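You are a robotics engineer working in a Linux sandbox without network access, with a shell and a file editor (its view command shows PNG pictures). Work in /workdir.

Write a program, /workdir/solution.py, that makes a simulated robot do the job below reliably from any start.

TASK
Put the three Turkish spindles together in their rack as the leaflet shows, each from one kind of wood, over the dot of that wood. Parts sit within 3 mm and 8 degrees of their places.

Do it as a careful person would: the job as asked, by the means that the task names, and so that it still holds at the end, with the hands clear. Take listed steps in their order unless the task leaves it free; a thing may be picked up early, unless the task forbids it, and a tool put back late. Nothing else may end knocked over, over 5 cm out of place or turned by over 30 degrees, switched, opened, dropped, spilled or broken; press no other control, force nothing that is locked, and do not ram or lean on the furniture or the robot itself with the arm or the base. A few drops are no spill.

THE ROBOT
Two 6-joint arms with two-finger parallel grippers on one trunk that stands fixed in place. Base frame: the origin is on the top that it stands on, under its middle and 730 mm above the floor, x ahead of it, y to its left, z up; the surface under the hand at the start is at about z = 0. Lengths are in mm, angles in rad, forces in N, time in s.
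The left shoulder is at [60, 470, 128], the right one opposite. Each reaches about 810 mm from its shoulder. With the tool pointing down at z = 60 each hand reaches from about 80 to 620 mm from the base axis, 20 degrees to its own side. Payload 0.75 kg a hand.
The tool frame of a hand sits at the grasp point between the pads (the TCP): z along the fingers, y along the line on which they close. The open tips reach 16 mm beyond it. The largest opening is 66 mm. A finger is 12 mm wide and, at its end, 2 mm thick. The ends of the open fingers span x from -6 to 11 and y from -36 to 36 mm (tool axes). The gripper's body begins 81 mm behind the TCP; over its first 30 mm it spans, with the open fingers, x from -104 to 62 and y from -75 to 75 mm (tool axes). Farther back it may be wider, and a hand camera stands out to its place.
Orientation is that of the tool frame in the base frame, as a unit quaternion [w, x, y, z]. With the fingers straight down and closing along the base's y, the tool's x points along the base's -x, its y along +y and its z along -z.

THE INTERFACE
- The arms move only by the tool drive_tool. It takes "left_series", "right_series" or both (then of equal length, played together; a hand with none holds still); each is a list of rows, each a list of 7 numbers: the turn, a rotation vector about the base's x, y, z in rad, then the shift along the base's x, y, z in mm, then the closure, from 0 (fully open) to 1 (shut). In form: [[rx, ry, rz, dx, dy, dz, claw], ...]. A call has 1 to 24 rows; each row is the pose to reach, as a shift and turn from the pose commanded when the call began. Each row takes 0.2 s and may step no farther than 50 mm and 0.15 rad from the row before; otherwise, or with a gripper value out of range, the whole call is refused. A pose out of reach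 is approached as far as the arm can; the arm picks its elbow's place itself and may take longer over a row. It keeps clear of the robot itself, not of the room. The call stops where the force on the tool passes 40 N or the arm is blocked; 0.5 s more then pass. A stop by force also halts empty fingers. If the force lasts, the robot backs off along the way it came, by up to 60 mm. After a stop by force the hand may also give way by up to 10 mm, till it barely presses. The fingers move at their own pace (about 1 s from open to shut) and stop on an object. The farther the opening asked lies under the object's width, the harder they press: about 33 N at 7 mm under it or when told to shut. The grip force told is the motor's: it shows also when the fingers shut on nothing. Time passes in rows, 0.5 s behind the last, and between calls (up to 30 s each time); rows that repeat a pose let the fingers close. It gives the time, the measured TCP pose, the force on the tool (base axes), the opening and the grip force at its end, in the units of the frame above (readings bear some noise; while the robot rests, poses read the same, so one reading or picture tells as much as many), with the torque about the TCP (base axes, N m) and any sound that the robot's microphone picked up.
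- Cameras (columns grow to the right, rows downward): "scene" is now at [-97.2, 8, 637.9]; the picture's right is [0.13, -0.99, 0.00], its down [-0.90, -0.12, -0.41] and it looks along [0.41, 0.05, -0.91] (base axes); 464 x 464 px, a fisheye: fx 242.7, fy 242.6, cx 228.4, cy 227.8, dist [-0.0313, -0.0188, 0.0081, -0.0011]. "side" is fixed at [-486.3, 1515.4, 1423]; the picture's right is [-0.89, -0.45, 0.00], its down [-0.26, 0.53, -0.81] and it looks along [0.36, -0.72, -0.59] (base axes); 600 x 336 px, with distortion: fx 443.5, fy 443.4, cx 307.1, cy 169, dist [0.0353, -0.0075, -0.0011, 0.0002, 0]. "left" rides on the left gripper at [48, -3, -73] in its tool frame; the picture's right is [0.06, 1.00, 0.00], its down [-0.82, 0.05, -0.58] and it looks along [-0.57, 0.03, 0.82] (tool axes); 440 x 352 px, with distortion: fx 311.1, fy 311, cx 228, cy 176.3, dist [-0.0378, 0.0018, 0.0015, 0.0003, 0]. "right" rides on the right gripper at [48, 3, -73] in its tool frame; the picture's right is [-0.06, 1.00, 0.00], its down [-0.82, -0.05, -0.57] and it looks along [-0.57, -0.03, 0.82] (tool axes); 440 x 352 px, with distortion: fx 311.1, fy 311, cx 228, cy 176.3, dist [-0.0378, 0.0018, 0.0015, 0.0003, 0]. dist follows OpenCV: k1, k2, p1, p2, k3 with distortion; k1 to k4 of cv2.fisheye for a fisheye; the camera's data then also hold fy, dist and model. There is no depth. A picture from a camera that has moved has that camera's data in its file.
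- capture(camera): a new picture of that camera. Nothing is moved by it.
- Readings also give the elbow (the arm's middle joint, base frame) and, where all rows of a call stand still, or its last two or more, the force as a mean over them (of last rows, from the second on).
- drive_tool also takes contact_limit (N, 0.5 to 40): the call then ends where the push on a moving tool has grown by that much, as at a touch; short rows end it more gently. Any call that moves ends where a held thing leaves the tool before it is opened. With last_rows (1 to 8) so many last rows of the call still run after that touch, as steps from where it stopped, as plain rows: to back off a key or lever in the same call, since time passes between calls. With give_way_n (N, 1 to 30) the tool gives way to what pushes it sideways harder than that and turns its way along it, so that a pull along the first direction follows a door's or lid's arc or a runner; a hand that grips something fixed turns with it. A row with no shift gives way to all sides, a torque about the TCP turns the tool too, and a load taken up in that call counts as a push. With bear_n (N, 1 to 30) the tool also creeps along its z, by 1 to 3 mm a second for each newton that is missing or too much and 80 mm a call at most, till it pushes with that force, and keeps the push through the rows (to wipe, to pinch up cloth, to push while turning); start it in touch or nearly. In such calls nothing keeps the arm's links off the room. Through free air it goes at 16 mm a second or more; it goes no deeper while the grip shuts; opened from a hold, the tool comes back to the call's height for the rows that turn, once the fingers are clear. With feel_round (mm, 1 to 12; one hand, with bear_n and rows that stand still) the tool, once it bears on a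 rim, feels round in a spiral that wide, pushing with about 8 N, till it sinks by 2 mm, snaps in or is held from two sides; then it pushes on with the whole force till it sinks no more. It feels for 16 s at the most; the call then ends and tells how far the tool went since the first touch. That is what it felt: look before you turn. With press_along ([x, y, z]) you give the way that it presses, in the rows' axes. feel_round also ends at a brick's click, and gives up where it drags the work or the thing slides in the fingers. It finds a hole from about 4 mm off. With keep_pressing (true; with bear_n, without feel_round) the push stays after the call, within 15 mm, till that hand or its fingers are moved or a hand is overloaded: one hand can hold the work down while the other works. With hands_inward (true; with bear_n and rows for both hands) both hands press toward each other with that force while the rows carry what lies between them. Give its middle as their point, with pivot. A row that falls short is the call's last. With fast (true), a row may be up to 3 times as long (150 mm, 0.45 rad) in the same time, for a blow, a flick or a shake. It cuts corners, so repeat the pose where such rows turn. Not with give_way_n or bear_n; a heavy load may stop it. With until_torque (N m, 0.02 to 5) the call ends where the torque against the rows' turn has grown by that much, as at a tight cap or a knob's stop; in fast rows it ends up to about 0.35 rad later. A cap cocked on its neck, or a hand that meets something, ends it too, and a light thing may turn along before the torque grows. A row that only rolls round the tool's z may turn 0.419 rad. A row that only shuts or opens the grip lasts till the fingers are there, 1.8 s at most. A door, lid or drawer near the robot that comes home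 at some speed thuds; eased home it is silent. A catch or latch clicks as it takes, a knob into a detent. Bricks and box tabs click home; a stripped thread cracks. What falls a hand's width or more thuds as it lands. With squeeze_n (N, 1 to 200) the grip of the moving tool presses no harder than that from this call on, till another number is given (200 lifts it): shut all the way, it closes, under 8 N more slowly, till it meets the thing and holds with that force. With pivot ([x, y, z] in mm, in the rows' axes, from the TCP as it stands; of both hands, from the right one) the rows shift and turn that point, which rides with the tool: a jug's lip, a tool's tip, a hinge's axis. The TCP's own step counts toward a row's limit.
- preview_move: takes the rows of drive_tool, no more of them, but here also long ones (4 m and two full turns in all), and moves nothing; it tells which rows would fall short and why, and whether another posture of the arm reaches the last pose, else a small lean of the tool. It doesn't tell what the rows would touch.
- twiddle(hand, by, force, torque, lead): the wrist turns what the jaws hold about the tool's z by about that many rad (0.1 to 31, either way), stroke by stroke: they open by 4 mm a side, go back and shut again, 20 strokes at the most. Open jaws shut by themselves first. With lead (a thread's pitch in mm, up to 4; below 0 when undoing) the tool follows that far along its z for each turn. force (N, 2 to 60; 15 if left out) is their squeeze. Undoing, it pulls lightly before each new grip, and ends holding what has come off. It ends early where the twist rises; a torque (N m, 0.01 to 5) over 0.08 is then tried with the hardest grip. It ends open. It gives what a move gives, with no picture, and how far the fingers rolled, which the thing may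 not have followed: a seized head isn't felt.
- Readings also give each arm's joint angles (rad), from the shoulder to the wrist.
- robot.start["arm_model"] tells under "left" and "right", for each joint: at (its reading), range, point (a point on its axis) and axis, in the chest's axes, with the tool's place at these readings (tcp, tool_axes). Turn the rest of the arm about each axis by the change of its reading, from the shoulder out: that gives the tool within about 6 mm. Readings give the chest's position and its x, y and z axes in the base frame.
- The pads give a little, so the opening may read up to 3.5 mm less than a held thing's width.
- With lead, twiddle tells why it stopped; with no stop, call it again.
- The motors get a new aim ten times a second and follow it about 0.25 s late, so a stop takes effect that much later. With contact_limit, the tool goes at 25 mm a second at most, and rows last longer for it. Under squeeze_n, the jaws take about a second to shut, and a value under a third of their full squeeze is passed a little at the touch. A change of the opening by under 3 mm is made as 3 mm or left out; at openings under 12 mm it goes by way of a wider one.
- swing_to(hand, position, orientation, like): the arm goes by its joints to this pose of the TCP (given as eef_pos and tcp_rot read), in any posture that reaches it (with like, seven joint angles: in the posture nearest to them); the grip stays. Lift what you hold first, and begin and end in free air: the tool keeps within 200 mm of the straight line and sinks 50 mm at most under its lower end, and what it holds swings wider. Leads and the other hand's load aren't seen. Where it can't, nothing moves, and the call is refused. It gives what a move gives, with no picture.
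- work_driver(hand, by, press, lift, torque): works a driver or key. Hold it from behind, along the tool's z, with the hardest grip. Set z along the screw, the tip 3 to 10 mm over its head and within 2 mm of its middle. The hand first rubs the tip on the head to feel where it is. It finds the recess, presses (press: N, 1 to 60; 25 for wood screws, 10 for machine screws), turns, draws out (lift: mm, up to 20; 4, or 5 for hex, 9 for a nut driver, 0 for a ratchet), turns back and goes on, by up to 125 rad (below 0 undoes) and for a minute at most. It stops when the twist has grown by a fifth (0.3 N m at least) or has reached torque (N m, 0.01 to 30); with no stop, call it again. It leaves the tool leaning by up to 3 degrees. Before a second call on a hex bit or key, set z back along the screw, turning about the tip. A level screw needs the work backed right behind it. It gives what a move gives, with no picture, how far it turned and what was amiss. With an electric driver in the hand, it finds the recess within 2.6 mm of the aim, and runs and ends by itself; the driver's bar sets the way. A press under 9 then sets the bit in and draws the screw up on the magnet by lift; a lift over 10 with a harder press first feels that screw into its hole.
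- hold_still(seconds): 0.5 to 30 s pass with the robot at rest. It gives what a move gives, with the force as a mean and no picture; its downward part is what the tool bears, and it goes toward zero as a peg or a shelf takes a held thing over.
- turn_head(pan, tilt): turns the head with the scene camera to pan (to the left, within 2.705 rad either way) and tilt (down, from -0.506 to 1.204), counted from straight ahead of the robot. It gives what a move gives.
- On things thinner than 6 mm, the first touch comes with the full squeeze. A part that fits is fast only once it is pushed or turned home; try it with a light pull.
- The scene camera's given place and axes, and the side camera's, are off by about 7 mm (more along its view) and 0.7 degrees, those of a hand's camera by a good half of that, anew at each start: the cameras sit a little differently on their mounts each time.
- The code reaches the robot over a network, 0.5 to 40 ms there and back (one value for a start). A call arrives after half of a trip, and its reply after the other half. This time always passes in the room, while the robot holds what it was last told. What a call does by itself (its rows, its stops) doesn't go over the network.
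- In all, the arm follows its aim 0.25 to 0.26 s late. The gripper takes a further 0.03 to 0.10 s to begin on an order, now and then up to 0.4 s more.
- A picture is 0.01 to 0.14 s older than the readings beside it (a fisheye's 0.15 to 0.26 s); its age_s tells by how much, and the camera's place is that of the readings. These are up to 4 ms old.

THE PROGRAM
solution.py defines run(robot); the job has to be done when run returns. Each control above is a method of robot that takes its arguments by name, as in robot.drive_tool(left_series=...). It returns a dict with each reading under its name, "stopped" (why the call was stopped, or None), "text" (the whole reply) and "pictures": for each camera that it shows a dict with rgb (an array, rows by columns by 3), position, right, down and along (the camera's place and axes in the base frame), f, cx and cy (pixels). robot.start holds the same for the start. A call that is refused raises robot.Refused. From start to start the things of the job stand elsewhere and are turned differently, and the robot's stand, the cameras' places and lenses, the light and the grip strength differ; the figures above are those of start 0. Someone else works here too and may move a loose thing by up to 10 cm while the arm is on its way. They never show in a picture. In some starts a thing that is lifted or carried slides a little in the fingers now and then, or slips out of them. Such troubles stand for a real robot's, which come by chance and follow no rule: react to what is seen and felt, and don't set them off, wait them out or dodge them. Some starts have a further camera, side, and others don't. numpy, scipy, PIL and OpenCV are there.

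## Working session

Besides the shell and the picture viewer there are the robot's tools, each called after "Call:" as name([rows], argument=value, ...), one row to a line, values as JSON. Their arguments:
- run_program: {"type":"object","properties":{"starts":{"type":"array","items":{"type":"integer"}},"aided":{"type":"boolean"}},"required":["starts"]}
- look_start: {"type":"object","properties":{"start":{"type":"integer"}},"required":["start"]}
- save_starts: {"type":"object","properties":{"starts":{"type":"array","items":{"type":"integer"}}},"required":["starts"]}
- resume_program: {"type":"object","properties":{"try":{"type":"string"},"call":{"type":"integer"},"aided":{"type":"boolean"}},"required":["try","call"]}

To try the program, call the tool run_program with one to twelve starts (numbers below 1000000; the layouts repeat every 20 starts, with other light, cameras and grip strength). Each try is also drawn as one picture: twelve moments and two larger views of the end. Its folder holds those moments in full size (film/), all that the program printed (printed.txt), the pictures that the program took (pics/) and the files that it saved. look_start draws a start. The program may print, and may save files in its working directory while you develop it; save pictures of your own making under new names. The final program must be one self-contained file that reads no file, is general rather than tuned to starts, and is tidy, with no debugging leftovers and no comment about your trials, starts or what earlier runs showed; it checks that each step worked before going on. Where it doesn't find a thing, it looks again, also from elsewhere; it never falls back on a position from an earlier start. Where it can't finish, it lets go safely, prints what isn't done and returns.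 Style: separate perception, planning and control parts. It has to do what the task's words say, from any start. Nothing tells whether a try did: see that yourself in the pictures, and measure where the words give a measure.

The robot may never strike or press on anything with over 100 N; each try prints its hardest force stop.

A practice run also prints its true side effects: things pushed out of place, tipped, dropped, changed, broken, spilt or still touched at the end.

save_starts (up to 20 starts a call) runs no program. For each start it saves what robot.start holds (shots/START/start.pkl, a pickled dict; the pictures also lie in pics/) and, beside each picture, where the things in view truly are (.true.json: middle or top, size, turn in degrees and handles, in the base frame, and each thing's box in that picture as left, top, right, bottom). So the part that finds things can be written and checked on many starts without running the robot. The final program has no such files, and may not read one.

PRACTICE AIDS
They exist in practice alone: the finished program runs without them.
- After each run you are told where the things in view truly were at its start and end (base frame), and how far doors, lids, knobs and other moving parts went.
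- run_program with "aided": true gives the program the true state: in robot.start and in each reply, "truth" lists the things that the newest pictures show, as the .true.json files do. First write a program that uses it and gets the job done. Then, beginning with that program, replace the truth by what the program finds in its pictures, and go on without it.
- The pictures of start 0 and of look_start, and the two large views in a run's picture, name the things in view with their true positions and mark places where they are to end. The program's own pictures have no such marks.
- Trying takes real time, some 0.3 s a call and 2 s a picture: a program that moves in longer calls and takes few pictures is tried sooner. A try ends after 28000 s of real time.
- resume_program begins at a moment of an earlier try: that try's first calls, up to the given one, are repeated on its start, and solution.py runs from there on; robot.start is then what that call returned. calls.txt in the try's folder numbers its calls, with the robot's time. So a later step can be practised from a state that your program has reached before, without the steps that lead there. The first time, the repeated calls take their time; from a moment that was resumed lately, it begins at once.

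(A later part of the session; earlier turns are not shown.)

```bash
cd /workdir/w; cat src/d_scene.py
```

```text
# =============================================================================
# Perception: one Kalman filter over the arms' errors and the things' poses
# =============================================================================

class Belief:
    """The joint covariance of all nodes, six rows for each."""

    def __init__(self):
        self.nodes = []
        self.covariance = np.zeros((0, 0))

    def add(self, node, covariance):
        start = len(self.covariance)
        self.covariance = np.pad(self.covariance, (0, 6))
        self.covariance[start:, start:] = covariance
        self.nodes.append(node)
        return slice(start, start + 6)

    def fade(self, node, keep, covariance):
        """Keeps a share of what is known of a node's error and adds new doubt."""
        self.covariance[node.rows] *= keep
        self.covariance[:, node.rows] *= keep
        self.covariance[node.rows, node.rows] += covariance

    def adopt(self, node, parent):
        """Lets a node ride with another parent from now on, where it is."""
        local = inverse(parent.pose()) @ node.pose()
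        mapping = np.eye(len(self.covariance))
        mapping[node.rows] = node.jacobian(parent)
        self.covariance = mapping @ self.covariance @ mapping.T
        node.parent, node.local = parent, local

    def update(self, node, camera, fit):
        """Takes in a fit of the node in the camera, discounted for errors that edges share."""
        trust = 1 / (1 + fit.amount * fit.support / 16)
        guess, jacobian = node.pose(camera), node.jacobian(camera)
        white = np.linalg.solve(fit.spread, jacobian)
        cross = self.covariance @ white.T
        gain = cross @ np.linalg.inv(np.eye(6) + trust * fit.information @ white @ cross)
        change = gain @ (trust * (fit.information + np.eye(6)) @ fit.step)
        self._nudge(change)
        miss = untwist(inverse(node.pose(camera)) @ guess @ twist(jacobian @ change))
        self._nudge(cross @ np.linalg.solve(white @ cross + 1e-4 * np.eye(6),
                                            np.linalg.solve(fit.spread, miss)))
        self.covariance -= gain @ (trust * fit.information) @ cross.T
        self.covariance = (self.covariance + self.covariance.T) / 2

    def _nudge(self, change):
        for node in self.nodes:
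            node.nudge(change[node.rows])


def doubt(turns, shifts, about=np.eye(4)):
    """The covariance of a twist with these deviations along the axes of a frame."""
    carried = adjoint(about) * np.r_[np.broadcast_to(turns, 3), np.broadcast_to(shifts, 3)]
    return carried @ carried.T


class Node:
    """A frame whose pose in its parent is being estimated."""

    def __init__(self, belief, parent, local, covariance):
        self.belief, self.parent, self.local = belief, parent, local
        self.rows = belief.add(self, covariance)

    def pose(self, relative_to=None):
        pose = self.local if self.parent is None else self.parent.pose() @ self.local
        return pose if relative_to is None else inverse(relative_to.pose()) @ pose

    def jacobian(self, relative_to=None):
        """This frame's own twist for a change of the filter's state."""
        if self.parent is None:
            jacobian = np.zeros((6, len(self.belief.covariance)))
        else:
            jacobian = adjoint(inverse(self.local)) @ self.parent.jacobian()
        jacobian[:, self.rows] += self.local_jacobian()
        if relative_to is not None:
            jacobian -= adjoint(relative_to.pose(self)) @ relative_to.jacobian()
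        return jacobian

    def local_jacobian(self):
        return np.eye(6)

    def nudge(self, change):
        self.local = self.local @ twist(change)


class Joints(Node):
    """An arm's chain of joints, whose readings are off by unknown angles."""

    def __init__(self, belief, base, side):
        self.side, self.readings, self.offsets = side, np.zeros(6), np.zeros(6)
        super().__init__(belief, base, np.eye(4),
                         np.diag([0.02, 0.015, 0.015, 0.045, 0.04, 0.04]) ** 2)

    def local_jacobian(self):
        return tool_jacobian(self.side, self.readings + self.offsets)

    def nudge(self, change):
        self.offsets = self.offsets + change
        self.local = tool_pose(self.side, self.readings + self.offsets)


class Hand:
    """Where an arm's tool and camera truly are."""

    def __init__(self, belief, side):
        self.belief, self.side = belief, side
        self.base = Node(belief, None, np.eye(4), doubt(0.005, (7, 4, 3), shift(*shoulder(side))))
        self.joints = Joints(belief, self.base, side)
        self.palm = Node(belief, self.joints, np.eye(4), doubt(0.003, (0.7, 0.7, 2.0)))
        self.tool = Node(belief, self.palm, np.eye(4), np.zeros((6, 6)))
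        self.camera = Node(belief, self.tool, camera_mount(side), doubt(0.005, (2.5, 2.5, 4.5)))
        self.opening = FULL_OPENING

    def moved_to(self, readings):
        """The tool's flex, which no joint offset explains, holds only for postures nearby."""
        keep = math.exp(-np.linalg.norm(readings - self.joints.readings) / 1.0)
        self.belief.fade(self.tool, keep, (1 - keep ** 2) * doubt(0.003, 0.6) + doubt(0.0004, 0.06))
        self.tool.local = twist(untwist(self.tool.local) * keep)
        self.joints.readings = readings
        self.joints.nudge(np.zeros(6))

    def postures(self, pose):
        """The joint readings at which the tool has this true pose."""
        nominal = inverse(self.base.local) @ pose @ inverse(self.palm.local @ self.tool.local)
        return [q - self.joints.offsets for q in joint_solutions(self.side, nominal)]

    def posture_near(self, pose, near):
        return min(self.postures(pose), key=lambda q: abs(q - near).sum(), default=None)

    def links(self, readings):
        """The true frames of the links at these readings, the tool's last."""
        links = [self.base.local @ link
                 for link in link_poses(self.side, readings + self.joints.offsets)]
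        return [*links[:-1], links[-1] @ self.palm.local @ self.tool.local]


class Body(Node):
    """A thing of the job. While it is not located, it is left out of all reckoning."""

    def __init__(self, belief, kind):
        super().__init__(belief, None, np.eye(4), np.zeros((6, 6)))
        self.kind, self.shape = kind, SHAPES[kind]
        self.located = False

    def __str__(self):
        return self.kind

    def put(self, parent, local, covariance):
        self.parent, self.local, self.located = parent, local, True
        self.belief.fade(self, 0.0, covariance)

    def turn(self, turned):
        """Takes another frame of the thing for its own."""
        back, covariance = adjoint(inverse(turned)), self.belief.covariance
        covariance[self.rows] = back @ covariance[self.rows]
        covariance[:, self.rows] = covariance[:, self.rows] @ back.T
        self.local = self.local @ turned

    def level_doubt(self, slide, spin, rise=0.0, tilt=0.0):
        """A doubt along the world's axes, about the thing's own middle."""
        return doubt((tilt, tilt, spin), (slide, slide, rise), frame(self.pose()[:3, :3].T))


class Part(Body):
    """A part of a spindle, with the evidence for each wood that its colours have given."""

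    def __init__(self, belief, kind, wood):
        super().__init__(belief, kind)
        self.wood, self.votes = wood, np.zeros(len(WOODS))
        self.inspected = False

    def __str__(self):
        return f'{self.wood} {self.kind}'

    def grip_doubt(self, slide, pivot):
        """The doubt of a part that may have slid and pivoted between the pads."""
        askew = 0.008 + 0.1 * pivot
        return doubt((askew, pivot, askew), (slide, 0.2, slide), inverse(self.local) @ shift(*FINGERTIP))


# =============================================================================
# Perception: the scene
# =============================================================================

WOODS = ('walnut', 'padauk', 'maple')
PART_KINDS = ('thick arm', 'thin arm', 'shaft')
WOOD_TONES = np.array([(0.41, 0.4, 4.45), (0.88, 0.38, 4.7), (0.1, 0.26, 5.3)])
RESTING = {'thick arm': (shift(z=THICK_HALF[2]), shift(z=THICK_HALF[1]) @ rot_x(math.pi / 2)),
           'thin arm': (shift(z=THIN_HALF[2] + 3), shift(z=THIN_HALF[1]) @ rot_x(math.pi / 2)),
           'shaft': tuple(shift(z=5.5) @ rot_y(way * (math.pi / 2 - 0.06)) for way in (1, -1))}


def wood_votes(tones):
    """The log likelihood of each wood for these tones, above 0 where it fits them."""
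    if len(tones) < 3:
        return np.zeros(len(WOODS))
    misses = (np.median(tones, axis=0) - WOOD_TONES) / (0.14, 0.18, 0.4)
    return 5 - 0.5 * np.minimum((misses ** 2).sum(1), 25)


def sort_woods(votes):
    """The likeliest woods of three things that are each of another wood."""
    order = max(itertools.permutations(range(len(WOODS))),
                key=lambda order: sum(row[k] for row, k in zip(votes, order)))
    return [WOODS[k] for k in order]


@dataclass
class Sighting:
    """A fit of one kind of thing, from a guess of its pose in the world."""
    kind: str
    guess: np.ndarray
    covariance: np.ndarray
    fit: Fit


class Scene:
    """All that is known of the hands and the things, and the ways to learn more from a picture."""

    def __init__(self):
        self.belief = Belief()
        self.world = Node(self.belief, None, np.eye(4), np.zeros((6, 6)))
        self.hands = {side: Hand(self.belief, side) for side in MIRROR}
        self.rack, self.board, self.stand = (Body(self.belief, kind)
                                             for kind in ('rack', 'board', 'stand'))
        self.parts = [Part(self.belief, kind, wood) for wood in WOODS for kind in PART_KINDS]
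        self.blocks = [Body(self.belief, 'block') for _ in WOODS]
        self.scout = Body(self.belief, 'block')
        self.dot_votes = np.zeros((len(CRADLES), len(WOODS)))

    def bodies(self):
        every = (self.rack, self.board, self.stand, *self.parts, *self.blocks)
        return [body for body in every if body.located]

    def part(self, wood, kind):
        return next(part for part in self.parts if (part.wood, part.kind) == (wood, kind))

    def cradle(self, wood):
        """The y, in the rack's frame, of the cradle over the dot of a wood."""
        return CRADLES[sort_woods(self.dot_votes).index(wood)]

    def floor_at(self, position):
        """The height of the board or the table under a position."""
        x, y, _ = apply(inverse(self.board.pose()), position)
        return BOARD_TOP if abs(x) < 165 and abs(y) < 440 else 0.0

    def occluders(self, picture, but=None):
        return [(body.shape, body.pose(picture.camera)) for body in self.bodies()
                if body not in (but, self.board)]

    def expected(self, picture, body):
        """How much of a body's edges a picture should show."""
        return Outline(picture, body.shape, body.pose(picture.camera),
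                       self.occluders(picture, body)).weights.sum()

    # ----- colours -----

    def votes_at(self, picture, points, but=None):
        """The wood votes for those points, given in the camera's frame, that are in sight."""
        seen = in_sight(picture, points, self.occluders(picture, but))
        return wood_votes(picture.tones_at(points[seen]))

    def stands_out(self, picture, sighting):
        """Whether a sighting is of one even wood, which ends where the part would."""
        axis, half, height = (2, -SHAFT_TIP, 0) if sighting.kind == 'shaft' else (0, 48, 4)
        along = np.arange(-half - 22, half + 23, 2)
        pose = sighting.fit.pose
        up = picture.camera.pose()[2, :3] * (THICK_HALF[2] if sighting.kind == 'thick arm' else height)
        points = pose[:3, 3] + up + along[:, None] * pose[:3, axis]
        if not picture.shows(points[[0, -1]]).all():
            return False
        seen = in_sight(picture, points, self.occluders(picture))
        along, tones = along[seen], picture.tones_at(points[seen])
        own = tones[(abs(along) > 12) & (abs(along) < half - 8)]
        if len(own) < 12 or wood_votes(own).max() < 0:
            return False
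        scale = (0.1, 0.1, 0.25)
        roughness = np.percentile(np.linalg.norm(np.diff(own, axis=0) / scale, axis=1), 75)
        apart = np.linalg.norm((tones - np.median(own, axis=0)) / scale, axis=1)
        beyond = [apart[way * along > half + 10] for way in (1, -1)]
        return roughness < 0.9 and all(np.median(end) > 0.7 for end in beyond if len(end) > 1)

    def vote(self, picture, part):
        part.votes += self.votes_at(picture, apply(part.pose(picture.camera), part.shape.core), part)
        alike = [other for other in self.parts if other.kind == part.kind]
        for other, wood in zip(alike, sort_woods([other.votes for other in alike])):
            other.wood = wood

    def read_dots(self, picture):
        ring = np.array([(DOT_X + 5 * math.cos(a), 5 * math.sin(a), DOT_Z + 0.5) for a in range(6)])
        for votes, y in zip(self.dot_votes, CRADLES):
            votes += self.votes_at(picture, apply(self.rack.pose(picture.camera), ring + (0, y, 0)))

    # ----- following what is known -----

    def fit(self, picture, node, shape, extra=0.0, turned=np.eye(4)):
        """Fits a shape near where the filter expects it, with extra doubt and a trial turn."""
        jacobian = node.jacobian(picture.camera)
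        back = adjoint(inverse(turned))
        expected = back @ (jacobian @ self.belief.covariance @ jacobian.T + extra) @ back.T
        spread = np.linalg.cholesky(1.5 * expected + doubt(0.002, 0.15))
        return match(picture, shape, node.pose(picture.camera) @ turned, spread,
                     self.occluders(picture, node))

    def observe(self, picture, body, *doubts, turns=(), least=0.55):
        """Updates a body from a picture, if it shows there; the doubts say how it may have moved."""
        options = [(0.0, np.eye(4), 0.0)]
        options += [(extra, turned, 4.0) for extra in doubts for turned in (np.eye(4), *turns)]
        results = []
        for extra, turned, cost in options:
            fit = self.fit(picture, body, body.shape, extra, turned)
            if (fit and fit.amount >= 20 and fit.support >= least
                    and self.votes_at(picture, apply(fit.pose, body.shape.core), body).max() >= 0):
                results.append((fit.score * (1 - cost / 200) - cost, fit, extra, turned))
        if not results:
            return None
        _, fit, extra, turned = max(results, key=lambda result: result[0])
        self.belief.fade(body, 1.0, extra)
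        body.turn(turned)
        self.belief.update(body, picture.camera, fit)
        if body is self.rack:
            self.read_dots(picture)
        elif body in self.parts:
            self.vote(picture, body)
        return fit

    def calibrate(self, picture, hand):
        """Learns the camera's place in the hand from the fingers that it shows."""
        fit = self.fit(picture, hand.tool, finger_shape(hand.opening))
        if fit is None or fit.support < 0.72:
            return False
        self.belief.update(hand.tool, hand.camera, fit)
        return True

    def take_in_hand(self, hand, part, across):
        """The pads have squared the part up and centred it."""
        local = part.pose(hand.tool)
        normal = local[:3, :3] @ across
        squaring = twist([*np.cross(normal, (0, np.sign(normal[1]), 0)), 0, 0, 0])
        local = shift(*FINGERTIP) @ squaring @ shift(*-FINGERTIP) @ local
        local[1, 3] = 0
        part.put(hand.tool, local, 0.0)
        self.belief.fade(part, 1.0, part.grip_doubt(1.2, 0.03))

    # ----- searching for what is not -----

    def search(self, picture, kind, guesses, rise, tilt):
        """The places near the guesses where the picture shows a shape, the best first."""
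        shape, found = SHAPES[kind], []
        for pose in sweep(picture, shape, guesses, self.occluders(picture), 4):
            self.scout.put(self.world, pose, 0.0)
            covariance = self.scout.level_doubt(5, 0.07, rise, tilt)
            fit = self.fit(picture, self.scout, shape, covariance)
            if fit and fit.amount >= 35 and np.linalg.norm(fit.step) < 4.5:
                found.append(Sighting(kind, pose, covariance, fit))
        return sorted(found, key=lambda sighting: -sighting.fit.score)

    def locate(self, picture, body, sighting):
        body.put(self.world, sighting.guess, sighting.covariance)
        self.belief.update(body, picture.camera, sighting.fit)
        if body in self.parts:
            body.votes[:], body.inspected = 0, False
            self.vote(picture, body)

    def search_furniture(self, picture, body):
        """Looks for the rack, the board or the leaflet stand all over the table."""
        xs = range(420, 661, CELL) if body is self.stand else range(200, 441, CELL)
        height = BOARD_TOP if body is self.rack else 0.0
        guesses = [shift(x, y, height) @ rot_z(math.radians(yaw)) for x in xs
                   for y in range(-240, 241, CELL) for yaw in range(-24, 25, 4)]
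        body.located = False
        for sighting in self.search(picture, body.kind, guesses, 0.3, 0.003):
            if sighting.fit.support > 0.5:
                self.locate(picture, body, sighting)
                return True
        return False

    def places_in_view(self, picture):
        """Points on the table, one for each cell, that the picture shows from near by."""
        places = np.array([(x, y, self.floor_at((x, y, 0)))
                           for x in range(90, 580, CELL) for y in range(-540, 541, CELL)])
        seen = apply(inverse(picture.camera.pose()), places)
        inside = (abs(picture.project(seen) - picture.centre) < picture.centre + 20).all(1)
        return places[inside & (np.linalg.norm(seen, axis=1) < 440)]

    def search_parts(self, picture):
        """Locates the parts that lie in a picture or stand in their blocks."""
        places, sightings = self.places_in_view(picture), []
        self.search_blocks(picture, places)
        for kind in PART_KINDS:
            guesses = [shift(*place) @ rot_z(math.radians(yaw)) @ resting for place in places
                       for resting in RESTING[kind] for yaw in range(0, 180, 10)]
            sightings += self.search(picture, kind, guesses, 3.0, 0.05)
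        taken = [(body.shape, body.pose(picture.camera))
                 for body in (*self.parts, *self.blocks) if body.located]
        for sighting in sorted(sightings, key=lambda sighting: -sighting.fit.score):
            shape, fit = SHAPES[sighting.kind], sighting.fit
            far_behind = 2 * apply(fit.pose, shape.core)
            if fit.support > 0.68 and in_sight(picture, far_behind, taken).mean() > 0.7:
                taken.append((shape, fit.pose))
                part = self.missing(sighting.kind)
                if part and self.stands_out(picture, sighting):
                    self.locate(picture, part, sighting)

    def missing(self, kind):
        return next((part for part in self.parts if part.kind == kind and not part.located), None)

    def search_blocks(self, picture, places):
        guesses = [shift(*place) @ rot_z(heading(self.board.pose())) for place in places]
        for sighting in self.search(picture, 'block', guesses, 0.3, 0.003):
            block = next((block for block in self.blocks if not block.located), None)
            if block and sighting.fit.support > 0.7 and all(
                    gap(sighting.fit.pose, other.pose(picture.camera))[0] > 25
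                    for other in self.blocks if other.located):
                self.locate(picture, block, sighting)
        for block in self.blocks:
            shaft = self.missing('shaft')
            if shaft and block.located and not any(
                    part.located and part.parent is block for part in self.parts):
                shaft.put(block, shift(z=-SHAFT_TIP),
                          doubt((0.025, 0.025, 0), (1, 1, 0.5), shift(z=SHAFT_TIP)))
                shaft.votes[:], shaft.inspected = 0, False
                shaft.located = self.observe(picture, shaft, least=0.62) is not None
```

```bash
cd /workdir/w; cat src/e_plan.py src/f_arm.py
```

```text
# =============================================================================
# Planning
# =============================================================================

def box_spheres(x, y, z):
    """Spheres (x, y, z, radius) that cover a box with some millimetres to spare."""
    axes = [np.linspace(low + 7, high - 7, math.ceil((high - low - 14) / 18) + 1)
            for low, high in (x, y, z)]
    return [(*centre, 13.0) for centre in itertools.product(*axes)]


PALM_SPHERES = np.array([*box_spheres((-28, 28), (-75, 75), (-111, -81)),
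                         *box_spheres((-104, -28), (-24, 24), (-125, -81)),
                         *box_spheres((28, 68), (-24, 24), (-111, -62)),
                         *((0, 0, z, 45) for z in (-135, -165, -200))])
FINGER_SPHERES = np.array([(x, y, 16 - back, 0.7 + 0.05 * back)
                           for back in (0, 4, 9, 15, 22, 30, 39, 49, 60, 72)
                           for x in np.linspace(-1.45 - 0.372 * back, 8.4 + 0.195 * back, 3)
                           for y in (0, 2.1 + 0.436 * back)])
FINGER_ROOM = 7.0
ROLL_LEAN = math.radians(37)
TABLE_DEPTH, TABLE_HALF_WIDTH = 680.0, 640.0


@dataclass
class Grasp:
    """The tool's pose on a part, the axis and width that it grips and the way that it leaves."""
    tool: np.ndarray
    across: np.ndarray
    width: float
    way_off: np.ndarray
    cost: float

    @property
    def opening(self):
        return self.width + 2 * FINGER_ROOM


@dataclass
class Reach:
    """A posture that has a part at a pose; turn takes the part's frame to the grasp's."""
    cost: float
    posture: np.ndarray
    turn: np.ndarray


@dataclass
class Pick:
    """A hand and a grasp to take a part with; as a relay, only to put it down elsewhere."""
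    side: str
    grasp: Grasp
    reach: Reach
    cost: float
    relay: bool


def bar_grasp(half, along, depth, tilt, lean=0, rolled=False):
    """Grips a bar from above, the fingertips down to a depth below its top."""
    width, height = half[:0:-1] if rolled else half[1:]
    tilt, lean = math.radians(tilt), math.radians(lean)
    height += 5 * abs(math.sin(tilt)) + (width + FINGER_ROOM) * abs(math.sin(lean)) - depth
    roll = rot_x(math.pi / 2 * rolled)
    tool = (roll @ shift(along, -height * math.tan(lean), height) @ rot_x(lean) @ rot_y(-tilt)
            @ TOOL_DOWN @ shift(*-FINGERTIP))
    return Grasp(tool, roll[:3, 1], 2 * width, (roll @ rot_x(lean))[:3, 2],
                 2 * tilt ** 2 + 4 * abs(lean) + abs(along) / 40)


def shaft_grasp(tilt, beyond):
    """Grips the knob from the side, the fingertips that far beyond its axis."""
    tool = (shift(z=KNOB_MIDDLE) @ rot_y(math.radians(tilt)) @ TOOL_DOWN
            @ shift(-FINGERTIP[0], 0, beyond - FINGERTIP[2]))
    return Grasp(tool, np.array([0.0, 1, 0]), 2 * KNOB_RADIUS, -tool[:3, 2],
                 abs(tilt - 68) / 20 + (6 - beyond) / 3)


def final_grasps(kind):
    """The grasps in which a part can be put into the spindle."""
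    if kind == 'thick arm':
        return [bar_grasp(THICK_HALF, along, 16, tilt)
                for along in (0, -8) for tilt in (0, 10, 20, 30, -10, -20)]
    if kind == 'thin arm':
        return [bar_grasp(THIN_HALF, -26, 6.8, tilt) for tilt in (0, 10, 20, 30)]
    return [shaft_grasp(tilt, beyond) for tilt in (62, 68, 74) for beyond in (6, 3.5)]


def relay_grasps(kind):
    """The grasps in which a part can be carried to a handier place, or rolled over."""
    if kind == 'shaft':
        return [shaft_grasp(tilt, 3.5) for tilt in (50, 70, 90, 110, 130)]
    half, depth = (THICK_HALF, 16) if kind == 'thick arm' else (THIN_HALF, 6.8)
    leans = (0, 12, -12, 24, -24, 34, -34) if kind == 'thick arm' else (0,)
    places = list(itertools.product((0, -24, 24), (0, 20, 40, -20, -40)))
    return [*(bar_grasp(half, along, depth, tilt, lean) for along, tilt in places for lean in leans),
            *(bar_grasp(half, along, 9, tilt, rolled=True) for along, tilt in places)]


def symmetries(kind):
    if kind == 'shaft':
        return [rot_z(math.radians(spin)) for spin in range(0, 360, 10)]
    return [np.eye(4), rot_x(math.pi), rot_y(math.pi), rot_z(math.pi)]


def seat(kind, cradle):
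    """A part's place in the rack's frame."""
    middle = shift(0, cradle, PLATE_TOP + THICK_HALF[2])
    return {'thick arm': middle @ rot_z(math.pi / 2), 'thin arm': middle,
            'shaft': middle @ shift(z=THICK_HALF[2] - SHAFT_SHOULDER)}[kind]


def misfit(kind, pose, goal):
    """How far the worst end or edge of a part is from where it would be at a goal."""
    points = (np.array([(0, 0, -20.0), (0, 0, 50)]) if kind == 'shaft' else
              np.array([(48.0, 0, 0), (-48, 0, 0), (0, 10, 0), (0, 0, 10)]))
    turns = [np.eye(4)] if kind == 'shaft' else symmetries(kind)
    return min(np.linalg.norm(apply(pose @ turn, points) - apply(goal, points), axis=1).max()
               for turn in turns)


def posture_cost(q):
    """How ill a posture suits: near a joint's end, a straight wrist or a stretched elbow."""
    margin = min((q - JOINT_LOW).min(), (JOINT_HIGH - q).min())
    wrist, elbow = abs(q[4]), q[2] - ELBOW_BEND
    if margin < 0.12 or wrist < 0.25 or elbow < 0.55:
        return math.inf
    return (2 * max(0.5 - margin, 0) + 3 * max(0.6 - wrist, 0) + 2 * max(1.0 - elbow, 0)
            + 0.1 * abs(q[3]) + 0.05 * abs(q[5]))


class Planner:
    """Chooses grasps, viewpoints and ways that keep clear of all that the scene knows."""

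    def __init__(self, scene):
        self.scene = scene

    def obstacles(self, *but):
        things = [(body.shape, inverse(body.pose())) for body in self.scene.bodies() if body not in but]
        return [*things, (SHAPES['trunk'], np.eye(4))]

    @staticmethod
    def room(spheres, obstacles):
        """Each sphere's distance from the work space's bounds and the obstacles, up to 50 mm."""
        x, y, z, radius = spheres.T
        room = np.min([z, TABLE_DEPTH - x, TABLE_HALF_WIDTH - abs(y)], axis=0) - radius
        for shape, back in obstacles:
            points = apply(back, spheres[:, :3])
            near = np.linalg.norm(points, axis=1) - spheres[:, 3] < shape.radius + 50
            if near.any():
                room[near] = np.minimum(room[near], shape.distance(points[near]) - spheres[near, 3])
        return room

    def clearance(self, hand, q, opening, obstacles, load=None):
        """The room round the fingers with their load, and round the rest of the arm."""
        links = hand.links(q)
        finger = FINGER_SPHERES + (0, opening / 2, 0, 0)
        near = [finger, finger * (1, -1, 1, 1)]
        if load is not None:
            points = apply(load.local, np.vstack([load.shape.corners[::2], load.shape.core]))
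            near.append(np.c_[points, np.full(len(points), 2.0)])
        local = np.vstack([*near, PALM_SPHERES])
        forearm = np.c_[np.linspace(links[2][:3, 3], links[3][:3, 3], 7), np.full(7, 42.0)]
        room = self.room(np.vstack([np.c_[apply(links[-1], local[:, :3]), local[:, 3]], forearm]),
                         obstacles)
        count = len(local) - len(PALM_SPHERES)
        return room[:count].min(), room[count:].min()

    def reach(self, hand, grasp, pose, turns, obstacles, offsets=()):
        """The best way to have a part at a pose in a grasp, and at these offsets from it."""
        options = []
        for turn in turns:
            tool = pose @ turn @ grasp.tool
            if tool[2, 2] < -0.15:
                options += [(posture_cost(q), q, turn, tool) for q in hand.postures(tool)]
        best = None
        for cost, q, turn, tool in sorted(options, key=lambda option: option[0]):
            if cost >= (best.cost if best else math.inf):
                break
            off = (pose @ turn)[:3, :3] @ grasp.way_off
            postures = [q, *(hand.posture_near(shift(*offset) @ tool, q)
                             for offset in (20 * off, 45 * off, *offsets))]
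            if any(posture is None for posture in postures):
                continue
            rooms = np.array([self.clearance(hand, posture, grasp.opening, obstacles)
                              for posture in postures])
            cost = max(map(posture_cost, postures)) + max(15 - rooms[:, 1].min(), 0) / 10
            if rooms.min() > 0 and cost < (best.cost if best else math.inf):
                best = Reach(cost, q, turn)
        return best

    def pick_reach(self, hand, part, pose, grasp, obstacles):
        """The fingers must close about level on a part."""
        slope = 0.1 if part.kind == 'shaft' else 0.5
        turns = [turn for turn in symmetries(part.kind)
                 if abs((pose @ turn)[2, :3] @ grasp.across) < slope]
        return self.reach(hand, grasp, pose, turns, obstacles, [(0, 0, 60)])

    def seat_pose(self, part):
        return self.scene.rack.pose() @ seat(part.kind, self.scene.cradle(part.wood))

    def way_in(self, part):
        """The direction in which a part goes into its seat, and from how far before it."""
        rack = self.scene.rack.pose()
        return {'thick arm': (-rack[:3, 2], 16), 'thin arm': (rack[:3, 0], 64),
                'shaft': (-rack[:3, 2], 95)}[part.kind]

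    def seat_reach(self, hand, part, grasp):
        """The best way to bring a part to its seat in a grasp."""
        direction, distance = self.way_in(part)
        start = -direction * distance
        turns = [np.eye(4)] if part.kind == 'thin arm' else symmetries(part.kind)
        return self.reach(hand, grasp, self.seat_pose(part), turns, self.obstacles(part),
                          [start / 2, start, start + (0, 0, 30)])

    def seatings(self, part):
        """The hands and grasps that can put a part in, with their costs, the cheapest first."""
        options = [(side, grasp, self.seat_reach(hand, part, grasp))
                   for side, hand in self.scene.hands.items() for grasp in final_grasps(part.kind)]
        return sorted(((side, grasp, grasp.cost + reach.cost) for side, grasp, reach in options
                       if reach), key=lambda option: option[2])

    def best_pick(self, part, pose, options, relay):
        obstacles, best = self.obstacles(part), None
        for side, grasp, cost in options:
            if best and cost >= best.cost:
                break
            reach = self.pick_reach(self.scene.hands[side], part, pose, grasp, obstacles)
            if reach and (best is None or cost + reach.cost < best.cost):
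                best = Pick(side, grasp, reach, cost + reach.cost, relay)
        return best

    def pick(self, part, relayed):
        """How to take a part: straight to its seat unless that is much worse than a relay."""
        seatings = self.seatings(part)
        direct = self.best_pick(part, part.pose(), seatings, False)
        if direct and (relayed or direct.cost < seatings[0][2] + 2):
            return direct
        options = [(side, grasp, grasp.cost) for side in MIRROR for grasp in relay_grasps(part.kind)]
        relay = self.best_pick(part, part.pose(), sorted(options, key=lambda option: option[2]), True)
        if direct and (relay is None or direct.cost < seatings[0][2] + 2 + relay.cost):
            return direct
        if relay is None:
            raise Trouble(f'no hand can take the {part} where it lies')
        return relay

    def spots(self, part):
        """Free places on the table where a part lies flat."""
        obstacles = self.obstacles(part, self.scene.board)
        resting = shift(z=THIN_HALF[2]) if part.kind == 'thin arm' else RESTING[part.kind][0]
        outline = [(x, 0, 30) for x in np.linspace(-60, 60, 7)]
        for x, y, yaw in itertools.product((115, 210), range(-225, 301, 75), range(0, 180, 45)):
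            pose = shift(x, y) @ rot_z(math.radians(yaw))
            floors = {self.scene.floor_at(apply(pose, (a, b, 0))) for a in (-55, 55) for b in (-30, 30)}
            spheres = np.c_[apply(pose, outline), np.full(7, 10.0)]
            if len(floors) == 1 and self.room(spheres, obstacles).min() > 12:
                yield shift(z=max(floors)) @ pose @ resting

    def drop_off(self, hand, part, grasp):
        """Where and how to put a held part down so that it is best taken to its seat from there.

        A bar that is held on its side is set on an edge, leaning so far that it falls flat.
        """
        obstacles, seatings, best = self.obstacles(part), self.seatings(part), None
        leans = [np.eye(4)]
        if abs(grasp.across[2]) > 0.7:
            _, width, height = THICK_HALF if part.kind == 'thick arm' else THIN_HALF
            rise = width * math.sin(ROLL_LEAN) + height * (math.cos(ROLL_LEAN) - 1)
            leans = [shift(z=rise) @ rot_x(way * ROLL_LEAN) for way in (1, -1)]
        for spot, lean in itertools.product(self.spots(part), leans):
            turns = [turn for turn in symmetries(part.kind)
                     if part.kind != 'shaft' or abs((spot @ turn)[2, 1]) < 0.1]
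            reach = self.reach(hand, grasp, spot @ lean, turns, obstacles, [(0, 0, 50)])
            if reach and (best is None or reach.cost + seatings[0][2] < best[0]):
                onward = self.best_pick(part, spot, seatings, False)
                cost = reach.cost + (onward.cost if onward else 50)
                if best is None or cost < best[0]:
                    best = cost, spot @ lean @ reach.turn, reach.posture
        if best is None:
            raise Trouble(f'there is no place to put the {part} down')
        return best[1:]

    def hover(self, hand, tool, near, load=None):
        """A pose at or above the tool's from which the arm can swing freely, with its posture."""
        obstacles, best = self.obstacles(load), None
        inward = unit((shoulder(hand.side) - tool[:3, 3]) * (1, 1, 0))
        for rise in (0, 20, 40, 70, 105, 140):
            for back in (0, 0.3, 0.6):
                pose = shift(*(inward * back * rise + (0, 0, rise))) @ tool
                q = hand.posture_near(pose, near)
                if q is not None and posture_cost(q) < math.inf:
                    room = min(self.clearance(hand, q, hand.opening, obstacles, load))
                    if room > 22:
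                        return pose, q
                    if best is None or room > best[0]:
                        best = room, pose, q
        if best is None:
            raise Trouble(f'the {hand.side} hand has no room to come and go')
        return best[1:]

    def route(self, hand, goal, load=None):
        """Postures to swing through on the way to a goal."""
        obstacles, start = self.obstacles(load), hand.joints.readings

        def room(q):
            return min(self.clearance(hand, q, hand.opening, obstacles, load))

        ends = [(q, room(q)) for q in (start, goal)]

        def free(a, b):
            for q in np.linspace(a, b, math.ceil(abs(a - b).max() / 0.05) + 2)[1:-1]:
                needed = min(30, *(end_room - 3 + 40 * abs(q - end).max() for end, end_room in ends))
                if room(q) < needed or hand.links(q)[-1][0, 3] < 60:
                    return False
            return True

        def raised(q, lift):
            return q - (0, lift, 0, 0, 0, 0)

        routes = [[], *([raised((start + goal) / 2, lift)] for lift in (0.15, 0.3)),
                  *([raised(start, lift), raised(goal, lift)] for lift in (0.15, 0.3, 0.45, 0.6))]
        for vias in routes:
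            if all(free(a, b) for a, b in zip([start, *vias], [*vias, goal])):
                return [*vias, goal]
        raise Trouble(f'the {hand.side} hand has no free way')

    def viewpoints(self, hand, points, distance, but=None):
        """Postures from which the hand's camera sees the points well, the best first."""
        target, obstacles, options = points.mean(0), self.obstacles(), []
        hiders = self.obstacles(but)
        sight = hand.camera.local[:3, :3] @ unit(np.array([0, -0.16, 1]))
        for azimuth, tilt in itertools.product(range(0, 360, 20), (-20, 0, 20)):
            tool = rot_z(math.radians(azimuth)) @ rot_y(-math.radians(tilt)) @ TOOL_DOWN
            eye = target - tool[:3, :3] @ sight * distance
            tool[:3, 3] = eye - tool[:3, :3] @ hand.camera.local[:3, 3]
            q = min(hand.postures(tool), key=posture_cost, default=None)
            if q is None or posture_cost(q) == math.inf or tool[0, 3] < 90:
                continue
            if min(self.clearance(hand, q, FULL_OPENING, obstacles)) > 28:
                hidden = np.zeros(len(points), bool)
                for shape, back in hiders:
                    hidden |= shape.hides(apply(back, eye), apply(back, points))
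                options.append((posture_cost(q) + 6 * hidden.mean() + (tilt + 10) ** 2 / 800, q))
        return sorted(options, key=lambda option: option[0])


# =============================================================================
# Control
# =============================================================================

class Arm:
    """Moves one arm by true poses, making up for its joints' sag and friction."""

    def __init__(self, robot, hand):
        self.robot, self.hand, self.side = robot, hand, hand.side
        self.trim = {1: np.zeros(6), -1: np.zeros(6)}
        self.claw = 0.0
        self.load = self.grasp = None
        self.way_back = []
        self._read(robot.start)
        self.command = tool_pose(self.side, self.q)

    @property
    def q(self):
        return self.hand.joints.readings

    def pose(self):
        return self.hand.tool.pose()

    def _read(self, reply):
        w, x, y, z = reply[f'{self.side}_tcp_rot']
        pose = frame(Rotation.from_quat([x, y, z, w]).as_matrix(), reply[f'{self.side}_eef_pos'])
        coarse = np.delete(reply[f'{self.side}_joint angles'], 2)
        self.hand.moved_to(min(joint_solutions(self.side, pose), default=coarse,
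                               key=lambda q: abs(q - coarse).sum()))
        self.hand.opening = reply[f'{self.side}_width']

    def _lag(self, q, directions):
        """How far the joints rest from their command after moving these ways (0: relaxed)."""
        elbow = UPPER_ARM * math.sin(q[1] + ELBOW_BEND)
        load = abs(10 * elbow + 12 * (elbow + FOREARM * math.sin(q[1] + q[2]))) / 1000
        rising = np.array([-3, 3, -1.5, -2.5, -4, -4]) / 1000 + self.trim[1]
        falling = np.array([3, 9 + 4.6 * load, 15, 3.5, 5, 4]) / 1000 + self.trim[-1]
        return (rising + falling) / 2 + directions * (rising - falling) / 2

    def _drive(self, commands):
        """Plays joint commands, one for each row."""
        poses = []
        for q in commands:
            last, pose = poses[-1] if poses else self.command, tool_pose(self.side, q)
            distance, angle = gap(last, pose)
            count = math.ceil(max(distance / 48, angle / 0.14, 1))
            poses += [blend(last, pose, (k + 1) / count) for k in range(count)]
        for first in range(0, len(poses), 24):
            origin, batch = self.command, poses[first:first + 24]
            rows = [[*untwist(pose @ inverse(origin))[:3].tolist(),
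                     *(pose[:3, 3] - origin[:3, 3]).tolist(), self.claw] for pose in batch]
            reply = self.robot.drive_tool(**{f'{self.side}_series': rows})
            self._read(reply)
            self.command = batch[-1]
            if reply['stopped'] or 'out of reach' in reply['text']:
                self.command = tool_pose(self.side, self.q - self._lag(self.q, 0))
                raise Trouble(f'the {self.side} arm was stopped: {reply["stopped"]}')

    def swing(self, goal):
        """Goes to a posture by the joints, through free air."""
        command = goal - self._lag(goal, np.sign(goal - self.q))
        pose = tool_pose(self.side, command)
        x, y, z, w = Rotation.from_matrix(pose[:3, :3]).as_quat().tolist()
        try:
            reply = self.robot.swing_to(hand=self.side, position=pose[:3, 3].tolist(),
                                        orientation=[w, x, y, z],
                                        like=np.insert(command, 2, 0).tolist())
        except self.robot.Refused:
            if abs(goal - self.q).max() < 0.3:
                raise Trouble(f'the {self.side} arm finds no way') from None
            self.swing((self.q + goal) / 2)
            self.swing(goal)
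            return
        self._read(reply)
        self.command = pose
        if reply['stopped'] or abs(self.q - goal).max() > 0.3:
            self.command = tool_pose(self.side, self.q - self._lag(self.q, 0))
            raise Trouble(f'the {self.side} arm did not arrive: {reply["stopped"]}')

    def glide(self, *targets, pace=8.0, free=True):
        """Moves along straight lines through these poses, at a pace in mm for each row.

        Where the way is free, what the joints fall short by is learned as friction.
        """
        path, start = [self.q], self.pose()
        for target in targets:
            distance, angle = gap(start, target)
            count = math.ceil(max(distance / pace, angle / 0.06, 1))
            for k in range(count):
                q = self.hand.posture_near(blend(start, target, (k + 1) / count), path[-1])
                if q is None or abs(q - path[-1]).max() > 0.5:
                    raise Trouble(f'the {self.side} arm cannot follow a straight line here')
                path.append(q)
            start = target
        moves = np.diff(path, axis=0)
        directions = np.sign(moves) * (abs(moves) * len(moves) > 0.0004)
        commands = [q - self._lag(q, way) for q, way in zip(path, [directions[0], *directions])]
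        self._drive([*commands, *commands[-1:] * 3, path[-1] - self._lag(path[-1], 0)]
                    if free else [*commands, commands[-1]])
        if free:
            miss = (self.q - path[-1]).clip(-0.006, 0.006)
            for way in (1, -1):
                learned = self.trim[way] + 0.8 * miss * (directions[-1] == way)
                self.trim[way] = learned.clip(-0.025, 0.025)

    def settle(self, target, point=FINGERTIP, tolerance=0.3, tries=5):
        """Glides to a pose until a point of the tool is there; returns what it still misses by."""
        for _ in range(tries):
            self.glide(target)
            miss = np.linalg.norm(apply(self.pose(), point) - apply(target, point))
            if miss < tolerance and gap(self.pose(), target)[1] < 0.006:
                break
        return miss

    def relax(self):
        """Takes the push off whatever the hand touches."""
        self._drive([self.q - self._lag(self.q, 0)])

    def grip(self, opening):
        """Moves the fingers, with the arm relaxed; an opening of 0 grips."""
        self.relax()
        self.claw = 1 - opening / FULL_OPENING
        self._drive([self.q - self._lag(self.q, 0)] * 6)

    def picture(self, masked=True):
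        camera = self.hand.camera
        picture = Picture(self.robot.capture(camera=self.side)['pictures'][self.side], camera)
        if masked:
            picture.mask_out([apply(inverse(camera.local), polygon)
                              for polygon in finger_silhouettes(self.hand.opening)])
        return picture
```

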